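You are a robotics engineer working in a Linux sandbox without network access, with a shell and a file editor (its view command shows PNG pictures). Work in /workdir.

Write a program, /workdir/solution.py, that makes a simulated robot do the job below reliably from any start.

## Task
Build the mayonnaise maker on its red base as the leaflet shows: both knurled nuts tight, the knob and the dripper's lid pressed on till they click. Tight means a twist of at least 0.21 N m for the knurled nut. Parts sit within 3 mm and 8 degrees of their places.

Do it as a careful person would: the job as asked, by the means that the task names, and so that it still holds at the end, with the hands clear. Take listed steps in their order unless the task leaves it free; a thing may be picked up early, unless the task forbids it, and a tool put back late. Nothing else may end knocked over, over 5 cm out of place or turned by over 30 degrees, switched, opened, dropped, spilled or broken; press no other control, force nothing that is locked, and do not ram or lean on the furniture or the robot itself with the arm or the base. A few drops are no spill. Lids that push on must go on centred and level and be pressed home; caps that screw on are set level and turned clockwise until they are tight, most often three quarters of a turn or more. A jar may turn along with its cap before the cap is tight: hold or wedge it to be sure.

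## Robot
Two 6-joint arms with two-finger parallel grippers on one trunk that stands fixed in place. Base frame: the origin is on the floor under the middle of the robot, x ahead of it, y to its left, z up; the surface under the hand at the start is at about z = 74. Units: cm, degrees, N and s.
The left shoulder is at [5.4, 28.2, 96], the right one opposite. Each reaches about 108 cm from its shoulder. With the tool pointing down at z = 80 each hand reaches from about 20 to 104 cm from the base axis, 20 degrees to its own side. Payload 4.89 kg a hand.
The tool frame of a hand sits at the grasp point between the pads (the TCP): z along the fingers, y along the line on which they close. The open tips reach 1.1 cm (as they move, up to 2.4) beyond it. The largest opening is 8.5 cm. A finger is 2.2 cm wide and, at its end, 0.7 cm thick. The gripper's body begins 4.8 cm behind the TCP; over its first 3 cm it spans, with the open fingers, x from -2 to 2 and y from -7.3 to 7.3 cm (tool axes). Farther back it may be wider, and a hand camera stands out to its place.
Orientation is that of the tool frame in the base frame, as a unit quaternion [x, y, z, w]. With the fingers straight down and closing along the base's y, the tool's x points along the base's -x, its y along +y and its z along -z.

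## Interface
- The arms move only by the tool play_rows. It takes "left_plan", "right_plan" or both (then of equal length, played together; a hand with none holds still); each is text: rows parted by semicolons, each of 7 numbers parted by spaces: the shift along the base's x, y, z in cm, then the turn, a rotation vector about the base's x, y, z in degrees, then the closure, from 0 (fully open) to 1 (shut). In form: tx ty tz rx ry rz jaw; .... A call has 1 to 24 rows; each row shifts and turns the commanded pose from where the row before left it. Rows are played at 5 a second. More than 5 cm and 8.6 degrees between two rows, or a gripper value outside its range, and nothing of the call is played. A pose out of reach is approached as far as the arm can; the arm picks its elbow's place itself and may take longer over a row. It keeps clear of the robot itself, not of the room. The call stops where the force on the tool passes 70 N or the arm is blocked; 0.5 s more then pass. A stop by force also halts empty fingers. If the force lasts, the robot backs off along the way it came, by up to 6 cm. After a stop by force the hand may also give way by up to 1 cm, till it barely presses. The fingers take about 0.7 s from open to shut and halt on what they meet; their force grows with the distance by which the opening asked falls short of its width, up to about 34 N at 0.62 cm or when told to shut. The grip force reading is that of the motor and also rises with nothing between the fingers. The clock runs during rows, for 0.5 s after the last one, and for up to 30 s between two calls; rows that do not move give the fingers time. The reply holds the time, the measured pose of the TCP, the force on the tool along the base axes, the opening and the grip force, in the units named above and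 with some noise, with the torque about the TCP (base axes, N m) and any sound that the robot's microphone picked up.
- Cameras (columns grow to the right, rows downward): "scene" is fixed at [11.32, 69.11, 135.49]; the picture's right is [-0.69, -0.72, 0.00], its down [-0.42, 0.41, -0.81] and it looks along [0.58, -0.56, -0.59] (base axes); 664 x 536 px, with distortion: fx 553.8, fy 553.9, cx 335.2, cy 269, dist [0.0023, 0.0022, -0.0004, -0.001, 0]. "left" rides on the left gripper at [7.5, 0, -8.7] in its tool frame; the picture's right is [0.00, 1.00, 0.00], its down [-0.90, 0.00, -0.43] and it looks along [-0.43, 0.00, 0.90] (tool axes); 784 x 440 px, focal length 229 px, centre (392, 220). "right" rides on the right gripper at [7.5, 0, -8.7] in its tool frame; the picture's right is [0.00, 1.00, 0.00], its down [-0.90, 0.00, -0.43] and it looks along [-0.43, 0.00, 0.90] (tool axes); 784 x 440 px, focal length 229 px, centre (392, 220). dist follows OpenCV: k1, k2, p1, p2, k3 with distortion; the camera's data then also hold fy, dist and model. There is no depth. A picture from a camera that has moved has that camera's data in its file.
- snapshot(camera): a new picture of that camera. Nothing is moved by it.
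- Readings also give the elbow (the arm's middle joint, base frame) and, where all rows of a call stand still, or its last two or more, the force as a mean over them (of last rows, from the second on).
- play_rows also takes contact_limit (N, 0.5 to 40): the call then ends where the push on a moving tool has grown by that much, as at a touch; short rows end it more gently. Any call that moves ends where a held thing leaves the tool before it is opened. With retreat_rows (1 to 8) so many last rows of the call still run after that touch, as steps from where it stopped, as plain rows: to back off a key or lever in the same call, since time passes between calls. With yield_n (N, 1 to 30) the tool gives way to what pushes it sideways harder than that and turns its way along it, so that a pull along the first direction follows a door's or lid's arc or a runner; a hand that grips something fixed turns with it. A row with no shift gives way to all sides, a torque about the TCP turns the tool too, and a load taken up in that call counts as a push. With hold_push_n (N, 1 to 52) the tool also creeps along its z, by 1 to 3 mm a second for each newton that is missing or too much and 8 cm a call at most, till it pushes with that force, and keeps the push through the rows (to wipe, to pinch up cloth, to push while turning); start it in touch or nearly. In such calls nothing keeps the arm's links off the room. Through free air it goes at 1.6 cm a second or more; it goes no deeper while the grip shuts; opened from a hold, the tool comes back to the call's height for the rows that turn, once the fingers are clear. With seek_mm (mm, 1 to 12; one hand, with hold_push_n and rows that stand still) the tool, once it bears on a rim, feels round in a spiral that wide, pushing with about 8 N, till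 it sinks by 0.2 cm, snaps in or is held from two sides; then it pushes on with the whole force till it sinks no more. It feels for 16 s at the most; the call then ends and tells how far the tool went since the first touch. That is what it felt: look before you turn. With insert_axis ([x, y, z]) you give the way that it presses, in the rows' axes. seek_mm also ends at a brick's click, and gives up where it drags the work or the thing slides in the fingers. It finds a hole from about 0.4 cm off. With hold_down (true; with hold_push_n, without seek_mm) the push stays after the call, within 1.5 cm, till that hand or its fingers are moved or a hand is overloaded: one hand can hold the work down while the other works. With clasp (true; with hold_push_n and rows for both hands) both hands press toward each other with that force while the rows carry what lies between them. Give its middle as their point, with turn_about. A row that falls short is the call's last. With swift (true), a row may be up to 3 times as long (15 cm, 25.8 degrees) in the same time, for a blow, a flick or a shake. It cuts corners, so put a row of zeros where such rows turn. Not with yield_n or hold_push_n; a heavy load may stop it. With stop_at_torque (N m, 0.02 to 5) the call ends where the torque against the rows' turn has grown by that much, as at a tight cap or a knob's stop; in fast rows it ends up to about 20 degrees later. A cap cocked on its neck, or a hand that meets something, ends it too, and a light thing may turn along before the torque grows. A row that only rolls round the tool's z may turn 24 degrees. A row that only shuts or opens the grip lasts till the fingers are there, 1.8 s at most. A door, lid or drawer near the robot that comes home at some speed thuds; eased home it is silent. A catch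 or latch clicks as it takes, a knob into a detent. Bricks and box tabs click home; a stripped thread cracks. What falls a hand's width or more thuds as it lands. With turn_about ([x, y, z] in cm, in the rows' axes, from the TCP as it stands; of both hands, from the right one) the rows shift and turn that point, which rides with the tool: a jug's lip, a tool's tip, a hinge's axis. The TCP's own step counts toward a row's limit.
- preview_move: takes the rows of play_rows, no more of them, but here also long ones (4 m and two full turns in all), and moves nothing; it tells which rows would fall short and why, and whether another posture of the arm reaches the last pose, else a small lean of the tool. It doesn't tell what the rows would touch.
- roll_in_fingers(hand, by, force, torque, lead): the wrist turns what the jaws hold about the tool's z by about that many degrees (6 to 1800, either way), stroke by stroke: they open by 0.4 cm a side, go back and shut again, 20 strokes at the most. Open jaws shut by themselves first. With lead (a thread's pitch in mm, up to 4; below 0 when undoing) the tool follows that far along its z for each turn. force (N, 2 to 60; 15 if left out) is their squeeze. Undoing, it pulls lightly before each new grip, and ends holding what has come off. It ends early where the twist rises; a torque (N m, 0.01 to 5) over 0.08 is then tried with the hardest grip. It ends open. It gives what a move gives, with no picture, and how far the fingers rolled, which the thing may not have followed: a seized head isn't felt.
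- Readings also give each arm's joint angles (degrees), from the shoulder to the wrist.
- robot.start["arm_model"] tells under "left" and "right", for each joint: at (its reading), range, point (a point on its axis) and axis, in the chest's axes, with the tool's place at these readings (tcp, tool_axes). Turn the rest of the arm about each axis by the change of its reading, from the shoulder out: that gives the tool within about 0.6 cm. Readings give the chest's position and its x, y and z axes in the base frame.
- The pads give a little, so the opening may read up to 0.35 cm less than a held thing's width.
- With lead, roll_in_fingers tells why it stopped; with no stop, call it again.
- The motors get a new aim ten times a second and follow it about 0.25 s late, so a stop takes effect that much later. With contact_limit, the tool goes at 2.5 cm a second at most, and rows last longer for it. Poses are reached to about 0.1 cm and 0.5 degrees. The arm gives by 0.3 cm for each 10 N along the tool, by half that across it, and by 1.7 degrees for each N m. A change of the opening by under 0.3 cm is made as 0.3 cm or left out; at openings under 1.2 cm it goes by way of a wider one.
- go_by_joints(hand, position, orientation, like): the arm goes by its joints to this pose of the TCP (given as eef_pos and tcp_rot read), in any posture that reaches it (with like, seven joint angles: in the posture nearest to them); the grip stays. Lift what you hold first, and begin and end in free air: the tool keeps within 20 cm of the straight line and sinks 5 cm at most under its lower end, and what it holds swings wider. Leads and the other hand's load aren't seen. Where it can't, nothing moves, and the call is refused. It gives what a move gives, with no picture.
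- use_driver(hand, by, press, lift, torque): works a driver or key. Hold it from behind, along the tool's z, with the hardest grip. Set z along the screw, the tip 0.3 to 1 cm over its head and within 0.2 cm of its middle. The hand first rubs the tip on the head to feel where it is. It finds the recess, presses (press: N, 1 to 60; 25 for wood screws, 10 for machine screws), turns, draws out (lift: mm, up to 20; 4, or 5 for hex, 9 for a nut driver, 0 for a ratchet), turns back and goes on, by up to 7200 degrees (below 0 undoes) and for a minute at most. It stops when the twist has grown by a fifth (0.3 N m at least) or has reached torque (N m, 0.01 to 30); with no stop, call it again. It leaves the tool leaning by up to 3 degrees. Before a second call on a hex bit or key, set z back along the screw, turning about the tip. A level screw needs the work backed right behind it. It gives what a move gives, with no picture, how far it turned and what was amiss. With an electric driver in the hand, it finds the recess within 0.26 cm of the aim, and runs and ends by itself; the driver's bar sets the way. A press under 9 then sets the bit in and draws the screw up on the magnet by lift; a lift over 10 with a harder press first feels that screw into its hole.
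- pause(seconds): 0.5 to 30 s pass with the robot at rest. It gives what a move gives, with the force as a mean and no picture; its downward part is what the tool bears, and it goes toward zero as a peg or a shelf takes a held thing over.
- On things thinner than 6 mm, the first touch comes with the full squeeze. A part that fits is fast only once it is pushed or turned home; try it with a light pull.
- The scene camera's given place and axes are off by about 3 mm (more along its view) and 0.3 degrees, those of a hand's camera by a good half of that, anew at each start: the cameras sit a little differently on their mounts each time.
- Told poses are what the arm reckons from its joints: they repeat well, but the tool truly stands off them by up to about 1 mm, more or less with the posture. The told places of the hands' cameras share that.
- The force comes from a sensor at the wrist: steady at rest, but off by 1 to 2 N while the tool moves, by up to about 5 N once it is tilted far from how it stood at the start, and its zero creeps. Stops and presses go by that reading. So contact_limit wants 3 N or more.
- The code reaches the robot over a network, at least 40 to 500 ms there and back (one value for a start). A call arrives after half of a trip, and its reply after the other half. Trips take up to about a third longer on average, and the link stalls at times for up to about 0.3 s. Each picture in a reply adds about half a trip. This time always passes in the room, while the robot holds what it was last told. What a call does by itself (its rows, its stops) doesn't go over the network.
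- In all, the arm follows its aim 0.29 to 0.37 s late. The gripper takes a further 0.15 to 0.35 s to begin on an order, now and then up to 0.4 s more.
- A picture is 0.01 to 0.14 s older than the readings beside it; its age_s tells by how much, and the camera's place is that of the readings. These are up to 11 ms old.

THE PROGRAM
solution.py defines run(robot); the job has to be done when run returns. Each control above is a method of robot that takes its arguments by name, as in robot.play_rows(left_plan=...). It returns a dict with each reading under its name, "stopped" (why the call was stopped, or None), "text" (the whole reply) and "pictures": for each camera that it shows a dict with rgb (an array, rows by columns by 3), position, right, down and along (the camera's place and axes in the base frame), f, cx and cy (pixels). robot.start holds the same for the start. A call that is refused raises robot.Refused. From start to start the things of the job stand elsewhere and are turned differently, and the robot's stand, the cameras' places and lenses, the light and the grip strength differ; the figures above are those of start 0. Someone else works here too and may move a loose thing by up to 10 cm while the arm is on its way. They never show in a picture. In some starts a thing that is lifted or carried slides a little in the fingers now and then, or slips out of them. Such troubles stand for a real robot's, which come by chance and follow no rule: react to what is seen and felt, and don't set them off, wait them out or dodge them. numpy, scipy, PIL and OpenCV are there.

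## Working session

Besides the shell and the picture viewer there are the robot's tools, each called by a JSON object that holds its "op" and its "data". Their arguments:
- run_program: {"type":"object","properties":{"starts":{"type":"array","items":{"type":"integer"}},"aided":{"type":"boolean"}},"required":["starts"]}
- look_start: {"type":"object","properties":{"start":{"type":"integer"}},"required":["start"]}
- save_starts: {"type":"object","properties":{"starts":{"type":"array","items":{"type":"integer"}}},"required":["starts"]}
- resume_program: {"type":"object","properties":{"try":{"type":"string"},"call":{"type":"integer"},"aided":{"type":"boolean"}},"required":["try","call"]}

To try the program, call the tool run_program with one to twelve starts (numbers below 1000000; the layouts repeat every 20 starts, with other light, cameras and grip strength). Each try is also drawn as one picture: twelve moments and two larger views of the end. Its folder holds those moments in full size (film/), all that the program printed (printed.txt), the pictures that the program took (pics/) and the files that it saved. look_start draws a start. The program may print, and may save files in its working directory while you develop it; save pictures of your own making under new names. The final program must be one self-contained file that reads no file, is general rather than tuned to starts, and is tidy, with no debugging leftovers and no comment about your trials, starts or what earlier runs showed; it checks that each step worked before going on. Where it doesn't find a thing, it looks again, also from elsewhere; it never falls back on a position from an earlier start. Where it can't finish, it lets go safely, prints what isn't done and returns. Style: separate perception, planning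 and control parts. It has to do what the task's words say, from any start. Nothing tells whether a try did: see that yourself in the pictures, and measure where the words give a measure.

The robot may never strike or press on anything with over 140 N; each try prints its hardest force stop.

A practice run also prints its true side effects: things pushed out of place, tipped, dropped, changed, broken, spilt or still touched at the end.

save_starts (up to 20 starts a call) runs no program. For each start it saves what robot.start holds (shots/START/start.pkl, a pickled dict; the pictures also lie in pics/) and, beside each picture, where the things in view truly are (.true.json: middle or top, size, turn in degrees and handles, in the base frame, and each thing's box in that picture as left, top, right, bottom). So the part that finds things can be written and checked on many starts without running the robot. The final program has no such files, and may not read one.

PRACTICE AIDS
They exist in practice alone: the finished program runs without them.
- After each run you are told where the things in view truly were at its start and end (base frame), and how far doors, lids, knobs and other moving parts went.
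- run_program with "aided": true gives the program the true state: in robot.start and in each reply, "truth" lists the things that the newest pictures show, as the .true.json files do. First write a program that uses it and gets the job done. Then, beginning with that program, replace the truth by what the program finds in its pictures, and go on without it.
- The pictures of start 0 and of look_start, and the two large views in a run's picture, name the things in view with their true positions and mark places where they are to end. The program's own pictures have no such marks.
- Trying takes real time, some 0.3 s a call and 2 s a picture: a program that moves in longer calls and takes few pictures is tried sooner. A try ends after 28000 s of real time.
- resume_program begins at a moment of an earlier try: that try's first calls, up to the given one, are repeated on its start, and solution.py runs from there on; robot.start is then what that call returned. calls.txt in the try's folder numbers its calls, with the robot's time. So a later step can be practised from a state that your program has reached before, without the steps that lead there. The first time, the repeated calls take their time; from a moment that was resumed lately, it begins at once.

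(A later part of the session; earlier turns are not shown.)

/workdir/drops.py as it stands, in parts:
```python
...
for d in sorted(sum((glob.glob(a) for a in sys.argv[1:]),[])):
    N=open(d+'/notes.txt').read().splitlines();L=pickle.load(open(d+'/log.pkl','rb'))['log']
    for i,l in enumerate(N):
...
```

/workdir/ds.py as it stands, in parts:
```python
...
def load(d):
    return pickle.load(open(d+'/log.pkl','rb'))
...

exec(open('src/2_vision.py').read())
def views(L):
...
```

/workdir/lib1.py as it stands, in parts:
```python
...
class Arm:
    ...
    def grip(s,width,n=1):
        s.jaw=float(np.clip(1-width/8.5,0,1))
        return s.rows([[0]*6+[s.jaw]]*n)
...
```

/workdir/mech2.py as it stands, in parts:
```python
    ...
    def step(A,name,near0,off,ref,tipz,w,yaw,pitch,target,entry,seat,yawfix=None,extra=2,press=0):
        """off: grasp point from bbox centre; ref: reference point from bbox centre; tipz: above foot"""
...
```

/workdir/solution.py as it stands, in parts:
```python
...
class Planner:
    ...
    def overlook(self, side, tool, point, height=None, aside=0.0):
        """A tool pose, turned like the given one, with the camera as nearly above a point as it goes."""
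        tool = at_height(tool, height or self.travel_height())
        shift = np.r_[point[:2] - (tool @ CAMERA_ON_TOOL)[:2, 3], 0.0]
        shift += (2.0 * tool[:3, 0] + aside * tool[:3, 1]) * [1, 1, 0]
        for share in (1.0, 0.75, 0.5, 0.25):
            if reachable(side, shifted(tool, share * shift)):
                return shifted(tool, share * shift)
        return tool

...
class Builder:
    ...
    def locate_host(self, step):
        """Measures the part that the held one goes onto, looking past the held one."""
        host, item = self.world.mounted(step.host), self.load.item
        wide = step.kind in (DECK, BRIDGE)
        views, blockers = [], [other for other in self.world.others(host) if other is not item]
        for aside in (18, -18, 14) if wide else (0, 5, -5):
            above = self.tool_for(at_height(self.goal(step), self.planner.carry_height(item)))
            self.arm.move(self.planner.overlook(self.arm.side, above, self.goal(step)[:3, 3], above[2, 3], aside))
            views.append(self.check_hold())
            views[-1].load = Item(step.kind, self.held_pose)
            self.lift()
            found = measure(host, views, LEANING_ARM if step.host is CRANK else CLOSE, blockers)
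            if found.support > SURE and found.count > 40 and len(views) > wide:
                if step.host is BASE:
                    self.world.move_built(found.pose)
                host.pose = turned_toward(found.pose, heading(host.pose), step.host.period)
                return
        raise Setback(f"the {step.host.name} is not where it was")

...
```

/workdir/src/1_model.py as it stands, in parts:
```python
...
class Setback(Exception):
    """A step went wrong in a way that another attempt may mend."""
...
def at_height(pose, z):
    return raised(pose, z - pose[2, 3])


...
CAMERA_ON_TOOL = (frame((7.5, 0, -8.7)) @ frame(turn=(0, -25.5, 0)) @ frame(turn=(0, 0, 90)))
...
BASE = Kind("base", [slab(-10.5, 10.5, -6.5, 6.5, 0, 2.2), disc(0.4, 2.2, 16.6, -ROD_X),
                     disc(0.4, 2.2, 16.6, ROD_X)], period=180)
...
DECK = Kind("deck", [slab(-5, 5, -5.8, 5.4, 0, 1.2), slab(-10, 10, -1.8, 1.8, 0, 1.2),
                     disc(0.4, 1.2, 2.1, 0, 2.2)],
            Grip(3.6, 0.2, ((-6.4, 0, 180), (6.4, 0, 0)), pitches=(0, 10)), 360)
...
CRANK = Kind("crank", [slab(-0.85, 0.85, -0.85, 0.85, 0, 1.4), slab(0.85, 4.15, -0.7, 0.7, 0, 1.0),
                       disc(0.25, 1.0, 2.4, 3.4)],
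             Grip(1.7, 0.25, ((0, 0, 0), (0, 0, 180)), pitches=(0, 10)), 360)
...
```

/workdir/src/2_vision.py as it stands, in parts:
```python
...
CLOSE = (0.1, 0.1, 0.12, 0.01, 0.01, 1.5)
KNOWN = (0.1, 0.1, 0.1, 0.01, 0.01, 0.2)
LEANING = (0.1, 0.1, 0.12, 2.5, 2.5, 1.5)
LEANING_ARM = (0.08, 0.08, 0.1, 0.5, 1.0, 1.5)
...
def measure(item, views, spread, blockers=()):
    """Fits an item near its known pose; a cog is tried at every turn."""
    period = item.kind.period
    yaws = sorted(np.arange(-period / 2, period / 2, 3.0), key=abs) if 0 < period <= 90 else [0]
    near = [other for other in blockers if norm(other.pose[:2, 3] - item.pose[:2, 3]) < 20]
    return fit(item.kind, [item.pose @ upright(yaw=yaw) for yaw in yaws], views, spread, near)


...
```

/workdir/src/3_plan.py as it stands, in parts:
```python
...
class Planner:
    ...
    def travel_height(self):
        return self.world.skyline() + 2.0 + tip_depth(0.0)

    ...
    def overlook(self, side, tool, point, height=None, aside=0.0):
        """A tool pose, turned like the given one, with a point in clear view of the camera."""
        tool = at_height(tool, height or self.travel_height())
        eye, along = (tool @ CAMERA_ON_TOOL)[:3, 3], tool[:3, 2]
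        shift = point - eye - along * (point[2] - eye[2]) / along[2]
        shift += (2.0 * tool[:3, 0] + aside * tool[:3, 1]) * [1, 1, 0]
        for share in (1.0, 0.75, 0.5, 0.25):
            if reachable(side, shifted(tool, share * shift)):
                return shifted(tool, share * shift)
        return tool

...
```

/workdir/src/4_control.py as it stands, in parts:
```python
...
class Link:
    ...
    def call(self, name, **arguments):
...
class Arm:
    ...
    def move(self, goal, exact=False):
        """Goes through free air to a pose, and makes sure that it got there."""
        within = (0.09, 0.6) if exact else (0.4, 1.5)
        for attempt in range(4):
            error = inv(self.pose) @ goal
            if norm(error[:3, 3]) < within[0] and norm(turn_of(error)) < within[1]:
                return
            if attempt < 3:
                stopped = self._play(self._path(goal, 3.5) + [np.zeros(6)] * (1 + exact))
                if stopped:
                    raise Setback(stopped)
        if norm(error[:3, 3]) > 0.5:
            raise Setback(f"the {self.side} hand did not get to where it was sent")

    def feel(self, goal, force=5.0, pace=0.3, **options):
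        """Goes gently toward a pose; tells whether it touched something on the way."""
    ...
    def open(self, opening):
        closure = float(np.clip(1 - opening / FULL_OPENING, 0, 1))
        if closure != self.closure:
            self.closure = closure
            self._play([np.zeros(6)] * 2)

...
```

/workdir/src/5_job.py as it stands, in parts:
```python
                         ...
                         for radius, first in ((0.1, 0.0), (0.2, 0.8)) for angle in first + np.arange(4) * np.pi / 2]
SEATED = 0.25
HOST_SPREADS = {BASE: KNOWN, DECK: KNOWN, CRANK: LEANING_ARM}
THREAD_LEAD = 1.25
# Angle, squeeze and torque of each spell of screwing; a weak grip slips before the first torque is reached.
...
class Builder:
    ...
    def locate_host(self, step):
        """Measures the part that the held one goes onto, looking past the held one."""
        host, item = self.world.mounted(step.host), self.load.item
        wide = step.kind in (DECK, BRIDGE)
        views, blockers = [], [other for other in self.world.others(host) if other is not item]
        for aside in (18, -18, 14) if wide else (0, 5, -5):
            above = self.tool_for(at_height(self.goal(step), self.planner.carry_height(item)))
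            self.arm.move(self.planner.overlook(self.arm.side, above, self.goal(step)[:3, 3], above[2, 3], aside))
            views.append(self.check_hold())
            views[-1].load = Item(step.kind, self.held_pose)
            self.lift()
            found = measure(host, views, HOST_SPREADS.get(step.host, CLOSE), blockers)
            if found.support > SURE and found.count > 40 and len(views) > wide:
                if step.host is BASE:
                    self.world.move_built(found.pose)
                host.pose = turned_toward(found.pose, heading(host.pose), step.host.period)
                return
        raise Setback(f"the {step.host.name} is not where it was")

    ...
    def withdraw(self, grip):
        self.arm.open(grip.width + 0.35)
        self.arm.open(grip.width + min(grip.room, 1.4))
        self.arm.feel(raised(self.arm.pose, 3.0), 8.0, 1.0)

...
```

{"op": "run_program", "data": {"starts": [46,47,48,49,50,51,52,53,54,55], "aided": true}}

```text
start 46: the program ran to its end; ended at 384 s after 226 calls; force stops 0; side effects: none; picture: runs/021_start46/film.png
truly, at the start (base frame, cm): mixer base middle [63.0, 10.9, 82.3], turned -78.0 degrees; mixing bowl middle [75.6, 41.5, 78.1], turned -94.0 degrees; gear deck middle [56.9, 38.8, 75.0], turned -101.0 degrees; geared beater middle [83.4, -11.3, 80.8], turned -115.0 degrees; geared beater middle [80.9, -16.7, 80.8], turned -115.0 degrees; drive gear middle [49.7, 0.5, 76.5], turned -91.0 degrees; top bridge middle [78.3, 10.2, 74.5], turned -96.0 degrees; crank arm middle [56.3, -15.0, 75.2], turned -71.0 degrees; oil dripper middle [78.5, -21.7, 85.3], turned -115.0 degrees; tall pillar middle [69.0, -18.8, 79.4], turned -91.0 degrees; short spacer middle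 [69.3, -8.8, 76.4], turned -91.0 degrees; tall pillar middle [68.9, -23.8, 79.4], turned -91.0 degrees; short spacer middle [69.1, -13.8, 76.4], turned -91.0 degrees; crank knob middle [48.1, -17.5, 75.6], turned -75.0 degrees; dripper lid middle [69.7, 31.3, 74.9], turned -96.0 degrees; knurled nut middle [64.2, -11.2, 76.0], turned -91.0 degrees
truly, at the end (base frame, cm): mixer base middle [63.0, 10.9, 82.3], turned -78.0 degrees; mixing bowl middle [73.7, 22.9, 78.6], turned 96.0 degrees; gear deck middle [56.9, 38.8, 75.0], turned -101.0 degrees; geared beater middle [83.4, -11.3, 80.8], turned -115.0 degrees; geared beater middle [80.9, -16.7, 80.8], turned -115.0 degrees; drive gear middle [61.0, 2.5, 78.7], turned -91.0 degrees; top bridge middle [78.3, 10.2, 74.5], turned -96.0 degrees; crank arm middle [59.5, -9.6, 75.3], turned 151.0 degrees; oil dripper middle [78.5, -21.7, 85.3], turned -115.0 degrees; tall pillar middle [69.0, -18.8, 79.4], turned -91.0 degrees; short spacer middle [64.5, 8.5, 76.8], turned -130.0 degrees; tall pillar middle [68.9, -23.8, 79.4], turned -91.0 degrees; short spacer middle [79.4, 9.0, 75.8], turned 6.0 degrees; dripper lid middle [71.1, 14.4, 75.4], turned -12.0 degrees; knurled nut middle [64.2, -11.2, 76.0], turned -86.0 degrees; knurled nut middle [62.8, 11.7, 76.4], turned -94.0 degrees

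start 47: the program ran to its end; ended at 425 s after 235 calls; force stops 0; side effects: none; picture: runs/021_start47/film.png
truly, at the start (base frame, cm): mixer base middle [62.6, 12.2, 82.3], turned -81.0 degrees; mixing bowl middle [74.6, 40.8, 78.1], turned -102.0 degrees; gear deck middle [59.5, 37.0, 75.0], turned -99.0 degrees; geared beater middle [83.2, -11.1, 80.8], turned -104.0 degrees; geared beater middle [81.7, -16.9, 80.8], turned -104.0 degrees; drive gear middle [46.4, 0.5, 76.5], turned -99.0 degrees; top bridge middle [78.3, 11.9, 74.5], turned -91.0 degrees; crank arm middle [55.3, -12.2, 75.2], turned -102.0 degrees; oil dripper middle [80.4, -22.2, 85.3], turned -104.0 degrees; tall pillar middle [69.8, -15.2, 79.4], turned -102.0 degrees; short spacer middle [71.8, -5.5, 76.4], turned -102.0 degrees; tall pillar middle [68.8, -20.1, 79.4], turned -102.0 degrees; short spacer middle [70.8, -10.3, 76.4], turned -102.0 degrees; crank knob middle [51.2, -23.4, 75.6], turned -68.0 degrees; dripper lid middle [74.8, 28.6, 74.9], turned -117.0 degrees; knurled nut middle [66.4, -6.9, 76.0], turned -102.0 degrees
truly, at the end (base frame, cm): mixer base middle [62.6, 12.2, 82.3], turned -81.0 degrees; mixing bowl middle [75.7, 42.9, 78.1], turned -102.0 degrees; gear deck middle [59.5, 37.0, 75.0], turned -99.0 degrees; geared beater middle [76.5, -9.0, 75.4], turned 165.0 degrees; geared beater middle [81.7, -16.9, 80.8], turned -104.0 degrees; drive gear middle [54.7, 3.4, 76.5], turned -100.0 degrees; top bridge middle [78.3, 11.9, 74.5], turned -91.0 degrees; crank arm middle [55.3, -12.2, 75.2], turned -102.0 degrees; oil dripper middle [80.4, -22.2, 85.3], turned -104.0 degrees; tall pillar middle [69.7, -15.3, 79.4], turned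 -81.0 degrees; short spacer middle [71.8, -5.4, 76.4], turned -75.0 degrees; tall pillar middle [68.7, -20.2, 79.4], turned -116.0 degrees; short spacer middle [70.8, -10.4, 76.4], turned -102.0 degrees; crank knob middle [51.2, -23.5, 75.6], turned -82.0 degrees; dripper lid middle [75.1, 28.0, 75.0], turned -121.0 degrees; knurled nut middle [66.4, -6.9, 76.0], turned -97.0 degrees

start 48: the program ran to its end; ended at 404 s after 240 calls; force stops 0; side effects: none; picture: runs/021_start48/film.png
truly, at the start (base frame, cm): mixer base middle [62.8, 11.8, 82.3], turned -82.0 degrees; mixing bowl middle [74.7, 40.7, 78.1], turned -99.0 degrees; gear deck middle [57.4, 36.2, 75.0], turned -100.0 degrees; geared beater middle [89.8, -8.1, 80.8], turned -111.0 degrees; geared beater middle [87.7, -13.7, 80.8], turned -111.0 degrees; drive gear middle [47.8, -3.4, 76.5], turned -84.0 degrees; top bridge middle [77.5, 14.3, 74.5], turned -77.0 degrees; crank arm middle [50.2, -17.6, 75.2], turned -89.0 degrees; oil dripper middle [85.8, -18.8, 85.3], turned -111.0 degrees; tall pillar middle [69.8, -18.0, 79.4], turned -100.0 degrees; short spacer middle [71.4, -8.2, 76.4], turned -100.0 degrees; tall pillar middle [68.9, -22.9, 79.4], turned -100.0 degrees; short spacer middle [70.6, -13.1, 76.4], turned -100.0 degrees; crank knob middle [49.5, -10.9, 75.6], turned -112.0 degrees; dripper lid middle [71.0, 30.6, 74.9], turned -82.0 degrees; knurled nut middle [66.1, -9.8, 76.0], turned -100.0 degrees
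truly, at the end (base frame, cm): mixer base middle [62.8, 11.8, 82.3], turned -82.0 degrees; mixing bowl middle [74.7, 40.7, 78.1], turned -99.0 degrees; gear deck middle [61.8, 18.6, 77.2], turned -105.0 degrees; geared beater middle [89.8, -8.1, 80.8], turned -111.0 degrees; geared beater middle [85.6, -2.0, 75.4], turned -57.0 degrees; drive gear middle [47.7, -4.0, 76.5], turned -84.0 degrees; top bridge middle [77.5, 14.3, 74.5], turned -77.0 degrees; crank arm middle [44.9, 12.2, 74.8], turned 164.0 degrees; oil dripper middle [85.8, -18.9, 85.3], turned -99.0 degrees; tall pillar middle [69.7, -18.0, 79.4], turned -127.0 degrees; short spacer middle [71.4, -8.2, 76.4], turned -100.0 degrees; tall pillar middle [68.9, -22.9, 79.4], turned -100.0 degrees; short spacer middle [70.6, -13.1, 76.4], turned -100.0 degrees; crank knob middle [48.0, 2.5, 74.9], turned -121.0 degrees; dripper lid middle [77.0, 15.5, 75.9], turned 116.0 degrees; knurled nut middle [63.9, -14.4, 76.0], turned 37.0 degrees

start 49: the program ran to its end; ended at 415 s after 239 calls; force stops 0; side effects: none; picture: runs/021_start49/film.png
truly, at the start (base frame, cm): mixer base middle [62.1, 10.8, 82.3], turned -90.0 degrees; mixing bowl middle [75.2, 38.2, 78.1], turned -98.0 degrees; gear deck middle [55.2, 37.1, 75.0], turned -80.0 degrees; geared beater middle [76.9, -8.3, 80.8], turned -87.0 degrees; geared beater middle [77.3, -14.3, 80.8], turned -87.0 degrees; drive gear middle [46.5, 6.1, 76.5], turned -107.0 degrees; top bridge middle [76.8, 14.3, 74.5], turned -72.0 degrees; crank arm middle [58.3, -12.8, 75.2], turned -61.0 degrees; oil dripper middle [77.6, -19.8, 85.3], turned -87.0 degrees; tall pillar middle [69.8, -15.0, 79.4], turned -90.0 degrees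; short spacer middle [69.8, -5.0, 76.4], turned -90.0 degrees; tall pillar middle [69.8, -20.0, 79.4], turned -90.0 degrees; short spacer middle [69.8, -10.0, 76.4], turned -90.0 degrees; crank knob middle [51.9, -25.0, 75.6], turned -123.0 degrees; dripper lid middle [73.7, 28.4, 74.9], turned -85.0 degrees; knurled nut middle [64.8, -7.5, 76.0], turned -90.0 degrees
truly, at the end (base frame, cm): mixer base middle [62.1, 10.8, 82.3], turned -90.0 degrees; mixing bowl middle [75.2, 38.2, 78.1], turned -98.0 degrees; gear deck middle [55.2, 37.1, 75.0], turned -80.0 degrees; geared beater middle [76.9, -8.3, 80.8], turned -87.0 degrees; geared beater middle [70.8, -3.1, 77.4], turned -41.0 degrees; drive gear middle [46.6, 6.1, 76.5], turned -107.0 degrees; top bridge middle [73.3, 16.3, 74.5], turned -78.0 degrees; crank arm middle [61.9, -1.8, 76.1], turned -127.0 degrees; oil dripper middle [77.6, -19.8, 85.3], turned -87.0 degrees; tall pillar middle [65.3, -10.8, 76.0], turned -47.0 degrees; short spacer middle [69.8, -5.1, 76.4], turned -65.0 degrees; tall pillar middle [69.8, -20.0, 79.4], turned -90.0 degrees; short spacer middle [69.8, -10.0, 76.4], turned -90.0 degrees; crank knob middle [53.4, -24.0, 74.9], turned -29.0 degrees; dripper lid middle [82.3, 21.1, 75.0], turned -55.0 degrees; knurled nut middle [64.6, -7.4, 76.0], turned -91.0 degrees

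start 50: the program ran to its end; ended at 405 s after 219 calls; force stops 0; side effects: none; picture: runs/021_start50/film.png
truly, at the start (base frame, cm): mixer base middle [63.3, 13.1, 82.3], turned -88.0 degrees; mixing bowl middle [74.0, 37.9, 78.1], turned -94.0 degrees; gear deck middle [55.6, 37.6, 75.0], turned -92.0 degrees; geared beater middle [91.0, -3.6, 80.8], turned -94.0 degrees; geared beater middle [90.6, -9.6, 80.8], turned -94.0 degrees; drive gear middle [46.9, 3.7, 76.5], turned -79.0 degrees; top bridge middle [75.3, 8.7, 74.5], turned -90.0 degrees; crank arm middle [54.8, -11.7, 75.2], turned -50.0 degrees; oil dripper middle [90.3, -15.1, 85.3], turned -94.0 degrees; tall pillar middle [72.5, -18.8, 79.4], turned -83.0 degrees; short spacer middle [71.2, -8.8, 76.4], turned -83.0 degrees; tall pillar middle [73.2, -23.7, 79.4], turned -83.0 degrees; short spacer middle [71.9, -13.8, 76.4], turned -83.0 degrees; crank knob middle [54.5, -21.3, 75.6], turned -106.0 degrees; dripper lid middle [74.3, 28.2, 74.9], turned -121.0 degrees; knurled nut middle [66.6, -12.0, 76.0], turned -83.0 degrees
truly, at the end (base frame, cm): mixer base middle [63.3, 13.1, 82.3], turned -88.0 degrees; mixing bowl middle [74.0, 37.9, 78.1], turned -94.0 degrees; gear deck middle [55.6, 37.6, 75.0], turned -92.0 degrees; geared beater middle [91.0, -3.6, 80.8], turned -94.0 degrees; geared beater middle [90.6, -9.6, 80.8], turned -94.0 degrees; drive gear middle [53.2, 8.4, 76.5], turned -80.0 degrees; top bridge middle [73.1, 10.0, 74.5], turned -91.0 degrees; crank arm middle [54.8, -11.7, 75.2], turned -50.0 degrees; oil dripper middle [90.3, -15.1, 85.3], turned -86.0 degrees; tall pillar middle [64.5, 13.1, 79.8], turned -118.0 degrees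; short spacer middle [71.2, -8.9, 76.4], turned -101.0 degrees; tall pillar middle [73.2, -23.7, 79.4], turned -65.0 degrees; short spacer middle [71.9, -13.8, 76.4], turned -83.0 degrees; crank knob middle [54.5, -21.3, 75.6], turned -106.0 degrees; dripper lid middle [81.6, 33.7, 74.9], turned -6.0 degrees; knurled nut middle [66.6, -12.0, 76.0], turned -99.0 degrees

start 51: the program ran to its end; ended at 419 s after 230 calls; force stops 0; side effects: none; picture: runs/021_start51/film.png
truly, at the start (base frame, cm): mixer base middle [64.4, 12.1, 82.3], turned -102.0 degrees; mixing bowl middle [73.5, 37.9, 78.1], turned -100.0 degrees; gear deck middle [51.4, 37.3, 75.0], turned -65.0 degrees; geared beater middle [81.5, -8.5, 80.8], turned -94.0 degrees; geared beater middle [81.1, -14.5, 80.8], turned -94.0 degrees; drive gear middle [48.5, 0.3, 76.5], turned -62.0 degrees; top bridge middle [79.0, 14.3, 74.5], turned -95.0 degrees; crank arm middle [47.8, -7.8, 75.2], turned -104.0 degrees; oil dripper middle [80.8, -20.0, 85.3], turned -94.0 degrees; tall pillar middle [72.9, -14.5, 79.4], turned -93.0 degrees; short spacer middle [73.4, -4.5, 76.4], turned -93.0 degrees; tall pillar middle [72.6, -19.5, 79.4], turned -93.0 degrees; short spacer middle [73.2, -9.5, 76.4], turned -93.0 degrees; crank knob middle [60.2, -11.9, 75.6], turned -126.0 degrees; dripper lid middle [70.1, 27.4, 74.9], turned -94.0 degrees; knurled nut middle [68.3, -6.7, 76.0], turned -93.0 degrees
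truly, at the end (base frame, cm): mixer base middle [64.4, 12.1, 82.3], turned -102.0 degrees; mixing bowl middle [73.5, 37.9, 78.1], turned -100.0 degrees; gear deck middle [51.4, 36.9, 75.0], turned -61.0 degrees; geared beater middle [77.3, 0.7, 75.4], turned 38.0 degrees; geared beater middle [81.2, -14.5, 80.8], turned -96.0 degrees; drive gear middle [61.3, 7.1, 78.7], turned -62.0 degrees; top bridge middle [79.0, 14.3, 74.5], turned -95.0 degrees; crank arm middle [50.0, -6.4, 75.2], turned -73.0 degrees; oil dripper middle [80.8, -20.0, 85.3], turned -96.0 degrees; tall pillar middle [68.7, 2.5, 80.4], turned -125.0 degrees; short spacer middle [73.5, -4.5, 76.4], turned -93.0 degrees; tall pillar middle [72.6, -19.5, 79.4], turned -114.0 degrees; short spacer middle [73.2, -9.5, 76.4], turned -99.0 degrees; crank knob middle [60.2, -11.9, 75.6], turned -126.0 degrees; dripper lid middle [70.1, 27.4, 74.9], turned -94.0 degrees; knurled nut middle [68.3, -6.7, 76.0], turned -93.0 degrees

start 52: the program ran to its end; ended at 356 s after 225 calls; force stops 0; side effects: none; picture: runs/021_start52/film.png
truly, at the start (base frame, cm): mixer base middle [65.4, 12.5, 82.3], turned -95.0 degrees; mixing bowl middle [73.1, 42.1, 78.1], turned -104.0 degrees; gear deck middle [52.1, 38.0, 75.0], turned -106.0 degrees; geared beater middle [80.1, -8.2, 80.8], turned -92.0 degrees; geared beater middle [79.9, -14.2, 80.8], turned -92.0 degrees; drive gear middle [48.6, 3.8, 76.5], turned -56.0 degrees; top bridge middle [79.5, 7.6, 74.5], turned -91.0 degrees; crank arm middle [48.5, -11.7, 75.2], turned -53.0 degrees; oil dripper middle [79.8, -19.7, 85.3], turned -92.0 degrees; tall pillar middle [70.1, -16.2, 79.4], turned -80.0 degrees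; short spacer middle [68.4, -6.3, 76.4], turned -80.0 degrees; tall pillar middle [70.9, -21.1, 79.4], turned -80.0 degrees; short spacer middle [69.2, -11.3, 76.4], turned -80.0 degrees; crank knob middle [54.6, -11.1, 75.6], turned -82.0 degrees; dripper lid middle [73.4, 32.0, 74.9], turned -86.0 degrees; knurled nut middle [63.9, -9.7, 76.0], turned -80.0 degrees
truly, at the end (base frame, cm): mixer base middle [65.4, 12.5, 82.3], turned -95.0 degrees; mixing bowl middle [59.5, 29.3, 78.7], turned 60.0 degrees; gear deck middle [52.0, 38.0, 75.0], turned -106.0 degrees; geared beater middle [80.1, -8.2, 80.8], turned -92.0 degrees; geared beater middle [79.9, -14.2, 80.8], turned -94.0 degrees; drive gear middle [44.3, -2.6, 76.5], turned -55.0 degrees; top bridge middle [79.5, 7.6, 74.5], turned -91.0 degrees; crank arm middle [48.5, -11.7, 75.2], turned -53.0 degrees; oil dripper middle [73.9, -1.7, 77.3], turned -95.0 degrees; tall pillar middle [70.1, -16.2, 79.4], turned -80.0 degrees; short spacer middle [68.4, -6.4, 76.4], turned -88.0 degrees; tall pillar middle [70.9, -21.1, 79.4], turned -80.0 degrees; short spacer middle [61.8, -4.1, 74.8], turned 99.0 degrees; crank knob middle [54.3, -12.7, 75.6], turned -97.0 degrees; dripper lid middle [84.3, 30.0, 75.4], turned -36.0 degrees; knurled nut middle [64.4, -6.6, 76.0], turned -102.0 degrees

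start 53: the program ran to its end; ended at 428 s after 224 calls; force stops 0; side effects: none; picture: runs/021_start53/film.png
truly, at the start (base frame, cm): mixer base middle [60.8, 11.5, 82.3], turned -82.0 degrees; mixing bowl middle [75.4, 39.0, 78.1], turned -64.0 degrees; gear deck middle [55.9, 37.8, 75.0], turned -54.0 degrees; geared beater middle [78.3, -11.6, 80.8], turned -85.0 degrees; geared beater middle [78.8, -17.6, 80.8], turned -85.0 degrees; drive gear middle [47.5, 2.3, 76.5], turned -128.0 degrees; top bridge middle [75.2, 12.6, 74.5], turned -77.0 degrees; crank arm middle [43.8, -5.9, 75.2], turned -125.0 degrees; oil dripper middle [79.3, -23.1, 85.3], turned -85.0 degrees; tall pillar middle [68.0, -15.3, 79.4], turned -90.0 degrees; short spacer middle [67.9, -5.3, 76.4], turned -90.0 degrees; tall pillar middle [68.0, -20.3, 79.4], turned -90.0 degrees; short spacer middle [67.9, -10.3, 76.4], turned -90.0 degrees; crank knob middle [55.5, -18.9, 75.6], turned -106.0 degrees; dripper lid middle [76.1, 27.4, 74.9], turned -96.0 degrees; knurled nut middle [62.9, -7.8, 76.0], turned -90.0 degrees
truly, at the end (base frame, cm): mixer base middle [60.8, 11.5, 82.3], turned -82.0 degrees; mixing bowl middle [75.4, 39.0, 78.1], turned -64.0 degrees; gear deck middle [55.9, 37.8, 75.0], turned -54.0 degrees; geared beater middle [78.2, -11.6, 80.8], turned -85.0 degrees; geared beater middle [78.8, -17.6, 80.8], turned -85.0 degrees; drive gear middle [47.5, 2.3, 76.5], turned -128.0 degrees; top bridge middle [75.4, 12.7, 74.5], turned -77.0 degrees; crank arm middle [43.8, -5.9, 75.2], turned -125.0 degrees; oil dripper middle [79.3, -23.1, 85.3], turned -77.0 degrees; tall pillar middle [67.3, -12.2, 79.4], turned -107.0 degrees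; short spacer middle [67.3, -3.0, 76.4], turned -130.0 degrees; tall pillar middle [67.9, -20.3, 79.4], turned -73.0 degrees; short spacer middle [68.0, -10.3, 76.4], turned -90.0 degrees; crank knob middle [55.5, -18.9, 75.6], turned -111.0 degrees; dripper lid middle [71.4, 11.6, 75.0], turned -49.0 degrees; knurled nut middle [62.9, -7.8, 76.0], turned -90.0 degrees

start 54: the program ran to its end; ended at 406 s after 236 calls; force stops 0; side effects: none; picture: runs/021_start54/film.png
truly, at the start (base frame, cm): mixer base middle [62.2, 11.4, 82.3], turned -83.0 degrees; mixing bowl middle [76.7, 43.0, 78.1], turned -89.0 degrees; gear deck middle [57.8, 40.7, 75.0], turned -87.0 degrees; geared beater middle [79.4, -11.3, 80.8], turned -60.0 degrees; geared beater middle [82.4, -16.5, 80.8], turned -60.0 degrees; drive gear middle [47.7, 1.8, 76.5], turned -122.0 degrees; top bridge middle [78.5, 10.3, 74.5], turned -96.0 degrees; crank arm middle [45.5, -6.3, 75.2], turned -91.0 degrees; oil dripper middle [85.1, -21.3, 85.3], turned -60.0 degrees; tall pillar middle [68.8, -18.1, 79.4], turned -93.0 degrees; short spacer middle [69.3, -8.1, 76.4], turned -93.0 degrees; tall pillar middle [68.5, -23.1, 79.4], turned -93.0 degrees; short spacer middle [69.0, -13.1, 76.4], turned -93.0 degrees; crank knob middle [48.4, -23.3, 75.6], turned -99.0 degrees; dripper lid middle [69.3, 32.9, 74.9], turned -126.0 degrees; knurled nut middle [64.2, -10.3, 76.0], turned -93.0 degrees
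truly, at the end (base frame, cm): mixer base middle [62.2, 11.4, 82.3], turned -83.0 degrees; mixing bowl middle [76.7, 43.0, 78.1], turned -89.0 degrees; gear deck middle [57.9, 40.2, 75.0], turned -87.0 degrees; geared beater middle [79.4, -11.3, 80.8], turned -57.0 degrees; geared beater middle [83.0, -5.8, 75.4], turned 104.0 degrees; top bridge middle [78.5, 10.3, 74.5], turned -96.0 degrees; oil dripper middle [64.0, 17.5, 77.8], turned 163.0 degrees; tall pillar middle [68.6, -4.6, 75.8], turned 155.0 degrees; short spacer middle [69.4, -8.1, 76.4], turned -100.0 degrees; tall pillar middle [62.5, 13.9, 76.8], turned 22.0 degrees; short spacer middle [71.6, 6.3, 74.8], turned 70.0 degrees; crank knob middle [48.4, -23.3, 75.6], turned -126.0 degrees; dripper lid middle [69.3, 32.9, 74.9], turned -126.0 degrees; knurled nut middle [64.2, -10.3, 76.0], turned -93.0 degrees; knurled nut middle [63.7, -18.3, 76.0], turned -100.0 degrees; beater rack middle [82.1, -16.1, 79.0], turned -60.0 degrees

start 55: the program ran to its end; ended at 361 s after 221 calls; force stops 0; side effects: none; picture: runs/021_start55/film.png
truly, at the start (base frame, cm): mixer base middle [60.7, 12.7, 82.3], turned -78.0 degrees; mixing bowl middle [73.9, 41.5, 78.1], turned -104.0 degrees; gear deck middle [55.5, 39.2, 75.0], turned -98.0 degrees; geared beater middle [87.4, 2.8, 80.8], turned -91.0 degrees; geared beater middle [87.3, -3.2, 80.8], turned -91.0 degrees; drive gear middle [54.3, -6.5, 76.5], turned -101.0 degrees; top bridge middle [76.9, 11.3, 74.5], turned -102.0 degrees; crank arm middle [55.4, -14.3, 75.2], turned -115.0 degrees; oil dripper middle [87.2, -8.7, 85.3], turned -91.0 degrees; tall pillar middle [70.1, -17.0, 79.4], turned -104.0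 degrees; short spacer middle [72.4, -7.3, 76.4], turned -104.0 degrees; tall pillar middle [68.9, -21.8, 79.4], turned -104.0 degrees; short spacer middle [71.3, -12.1, 76.4], turned -104.0 degrees; crank knob middle [48.8, -17.9, 75.6], turned -90.0 degrees; dripper lid middle [76.8, 26.2, 74.9], turned -102.0 degrees; knurled nut middle [67.0, -8.5, 76.0], turned -104.0 degrees
truly, at the end (base frame, cm): mixer base middle [60.7, 12.7, 82.3], turned -78.0 degrees; mixing bowl middle [71.2, 20.6, 79.0], turned 100.0 degrees; gear deck middle [55.5, 39.2, 75.0], turned -98.0 degrees; geared beater middle [87.4, 2.8, 80.8], turned -91.0 degrees; geared beater middle [81.4, 7.7, 75.4], turned 175.0 degrees; drive gear middle [54.3, -3.4, 75.5], turned 30.0 degrees; top bridge middle [76.9, 11.3, 74.5], turned -102.0 degrees; crank arm middle [58.2, -6.4, 74.8], turned -18.0 degrees; oil dripper middle [87.2, -8.7, 85.3], turned -91.0 degrees; tall pillar middle [70.1, -17.0, 79.4], turned -85.0 degrees; short spacer middle [66.8, 5.8, 77.4], turned -63.0 degrees; tall pillar middle [68.9, -21.8, 79.4], turned -104.0 degrees; short spacer middle [64.2, 5.3, 77.4], turned -134.0 degrees; crank knob middle [55.3, -7.3, 75.6], turned -94.0 degrees; dripper lid middle [76.9, 24.5, 75.1], turned -96.0 degrees; knurled nut middle [67.0, -8.5, 76.0], turned -104.0 degrees
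```

```bash
cd /workdir && python3 - <<'EOF'
def sub(f,a,b):
    s=open(f).read();assert s.count(a)>=1,(f,a);open(f,'w').write(s.replace(a,b))
V='src/2_vision.py';P='src/3_plan.py';C='src/4_control.py';J='src/5_job.py'
sub(C,'''            raise Setback(stopped)
        return bool(stopped)
''','''            raise Setback(stopped)
        if stopped:
            self.link.call("pause", seconds=0.6)        # the hand gives way after a touch
        return bool(stopped)
''')
sub(P,'''        """A tool pose, turned like the given one, with the camera as nearly above a point as it goes."""
        tool = at_height(tool, height or self.travel_height())
        shift = np.r_[point[:2] - (tool @ CAMERA_ON_TOOL)[:2, 3], 0.0]
''','''        """A tool pose, turned like the given one, with a point in clear view of the camera."""
        tool = at_height(tool, height or self.travel_height())
        eye, along = (tool @ CAMERA_ON_TOOL)[:3, 3], tool[:3, 2]
        shift = point - eye - along * (point[2] - eye[2]) / along[2]
''')
sub(V,"LEANING = (0.1","KNOWN = (0.1, 0.1, 0.1, 0.01, 0.01, 0.2)\nLEANING = (0.1")
sub(J,'''            found = measure(host, views, LEANING_ARM if step.host is CRANK else CLOSE, blockers)
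''','''            found = measure(host, views, HOST_SPREADS.get(step.host, CLOSE), blockers)
''')
sub(J,"SEATED = 0.25\n","SEATED = 0.25\nHOST_SPREADS = {BASE: KNOWN, DECK: KNOWN, CRANK: LEANING_ARM}\n")
sub(J,'''        self.arm.open(grip.width + min(grip.room, 1.4))
''','''        self.arm.open(grip.width + 0.35)
        self.arm.open(grip.width + min(grip.room, 1.4))
''')
print('edits ok')
import json,glob,collections,numpy as np,pickle
C=collections.defaultdict(list);lf=[]
for d in sorted(glob.glob('runs/021*')):
    J=json.load(open(d+'/drops.json'));T={(t['name'],tuple(np.round(t['centre']))):t for t in J['truth']}
    lf+=list({(round(t['centre'][0]),round(t['centre'][1]),t['yaw']) for e in pickle.load(open(d+'/log.pkl','rb'))['log'] for t in e['truth'] if t['name']=='leaflet'})
    n=collections.Counter(x['kind'] for x in J['drops'])
    for k in n:
        ts=[t for (nm,_),t in T.items() if nm.split()[-1]==k or nm=='crank arm' and k=='crank']
        C[k].append((n[k],['%s:t%d z%.1f'%(d[-2:],t['tilt'],t['centre'][2]-74) for t in ts if t['tilt']>3]))
for k,v in C.items(): print(k,sum(a for a,_ in v),'drops:',', '.join(sum((b for _,b in v),[])))
print(lf)
EOF
```

```text
edits ok
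spacer 13 drops: 46:t90 z1.8, 52:t90 z0.8, 54:t90 z0.8
crank 5 drops: 46:t97 z1.3, 48:t90 z0.8, 49:t69 z2.1, 55:t166 z0.8
gear 8 drops: 55:t121 z1.5
nut 15 drops: 48:t90 z1.4
lid 6 drops: 46:t55 z1.4, 48:t180 z1.9, 50:t180 z0.9, 53:t5 z1.0
beater 12 drops: 47:t85 z1.4, 48:t85 z1.4, 49:t56 z3.4, 51:t85 z1.4, 54:t85 z1.4, 55:t85 z1.4
bowl 4 drops: 46:t175 z4.6, 52:t174 z4.7, 55:t170 z5.0
knob 7 drops: 48:t86 z0.9, 49:t87 z0.9
pillar 13 drops: 49:t90 z2.0, 54:t76 z1.8, 54:t84 z2.8
dripper 6 drops: 54:t90 z3.8
deck 3 drops: 
bridge 2 drops: 49:t180 z0.5
[]
```

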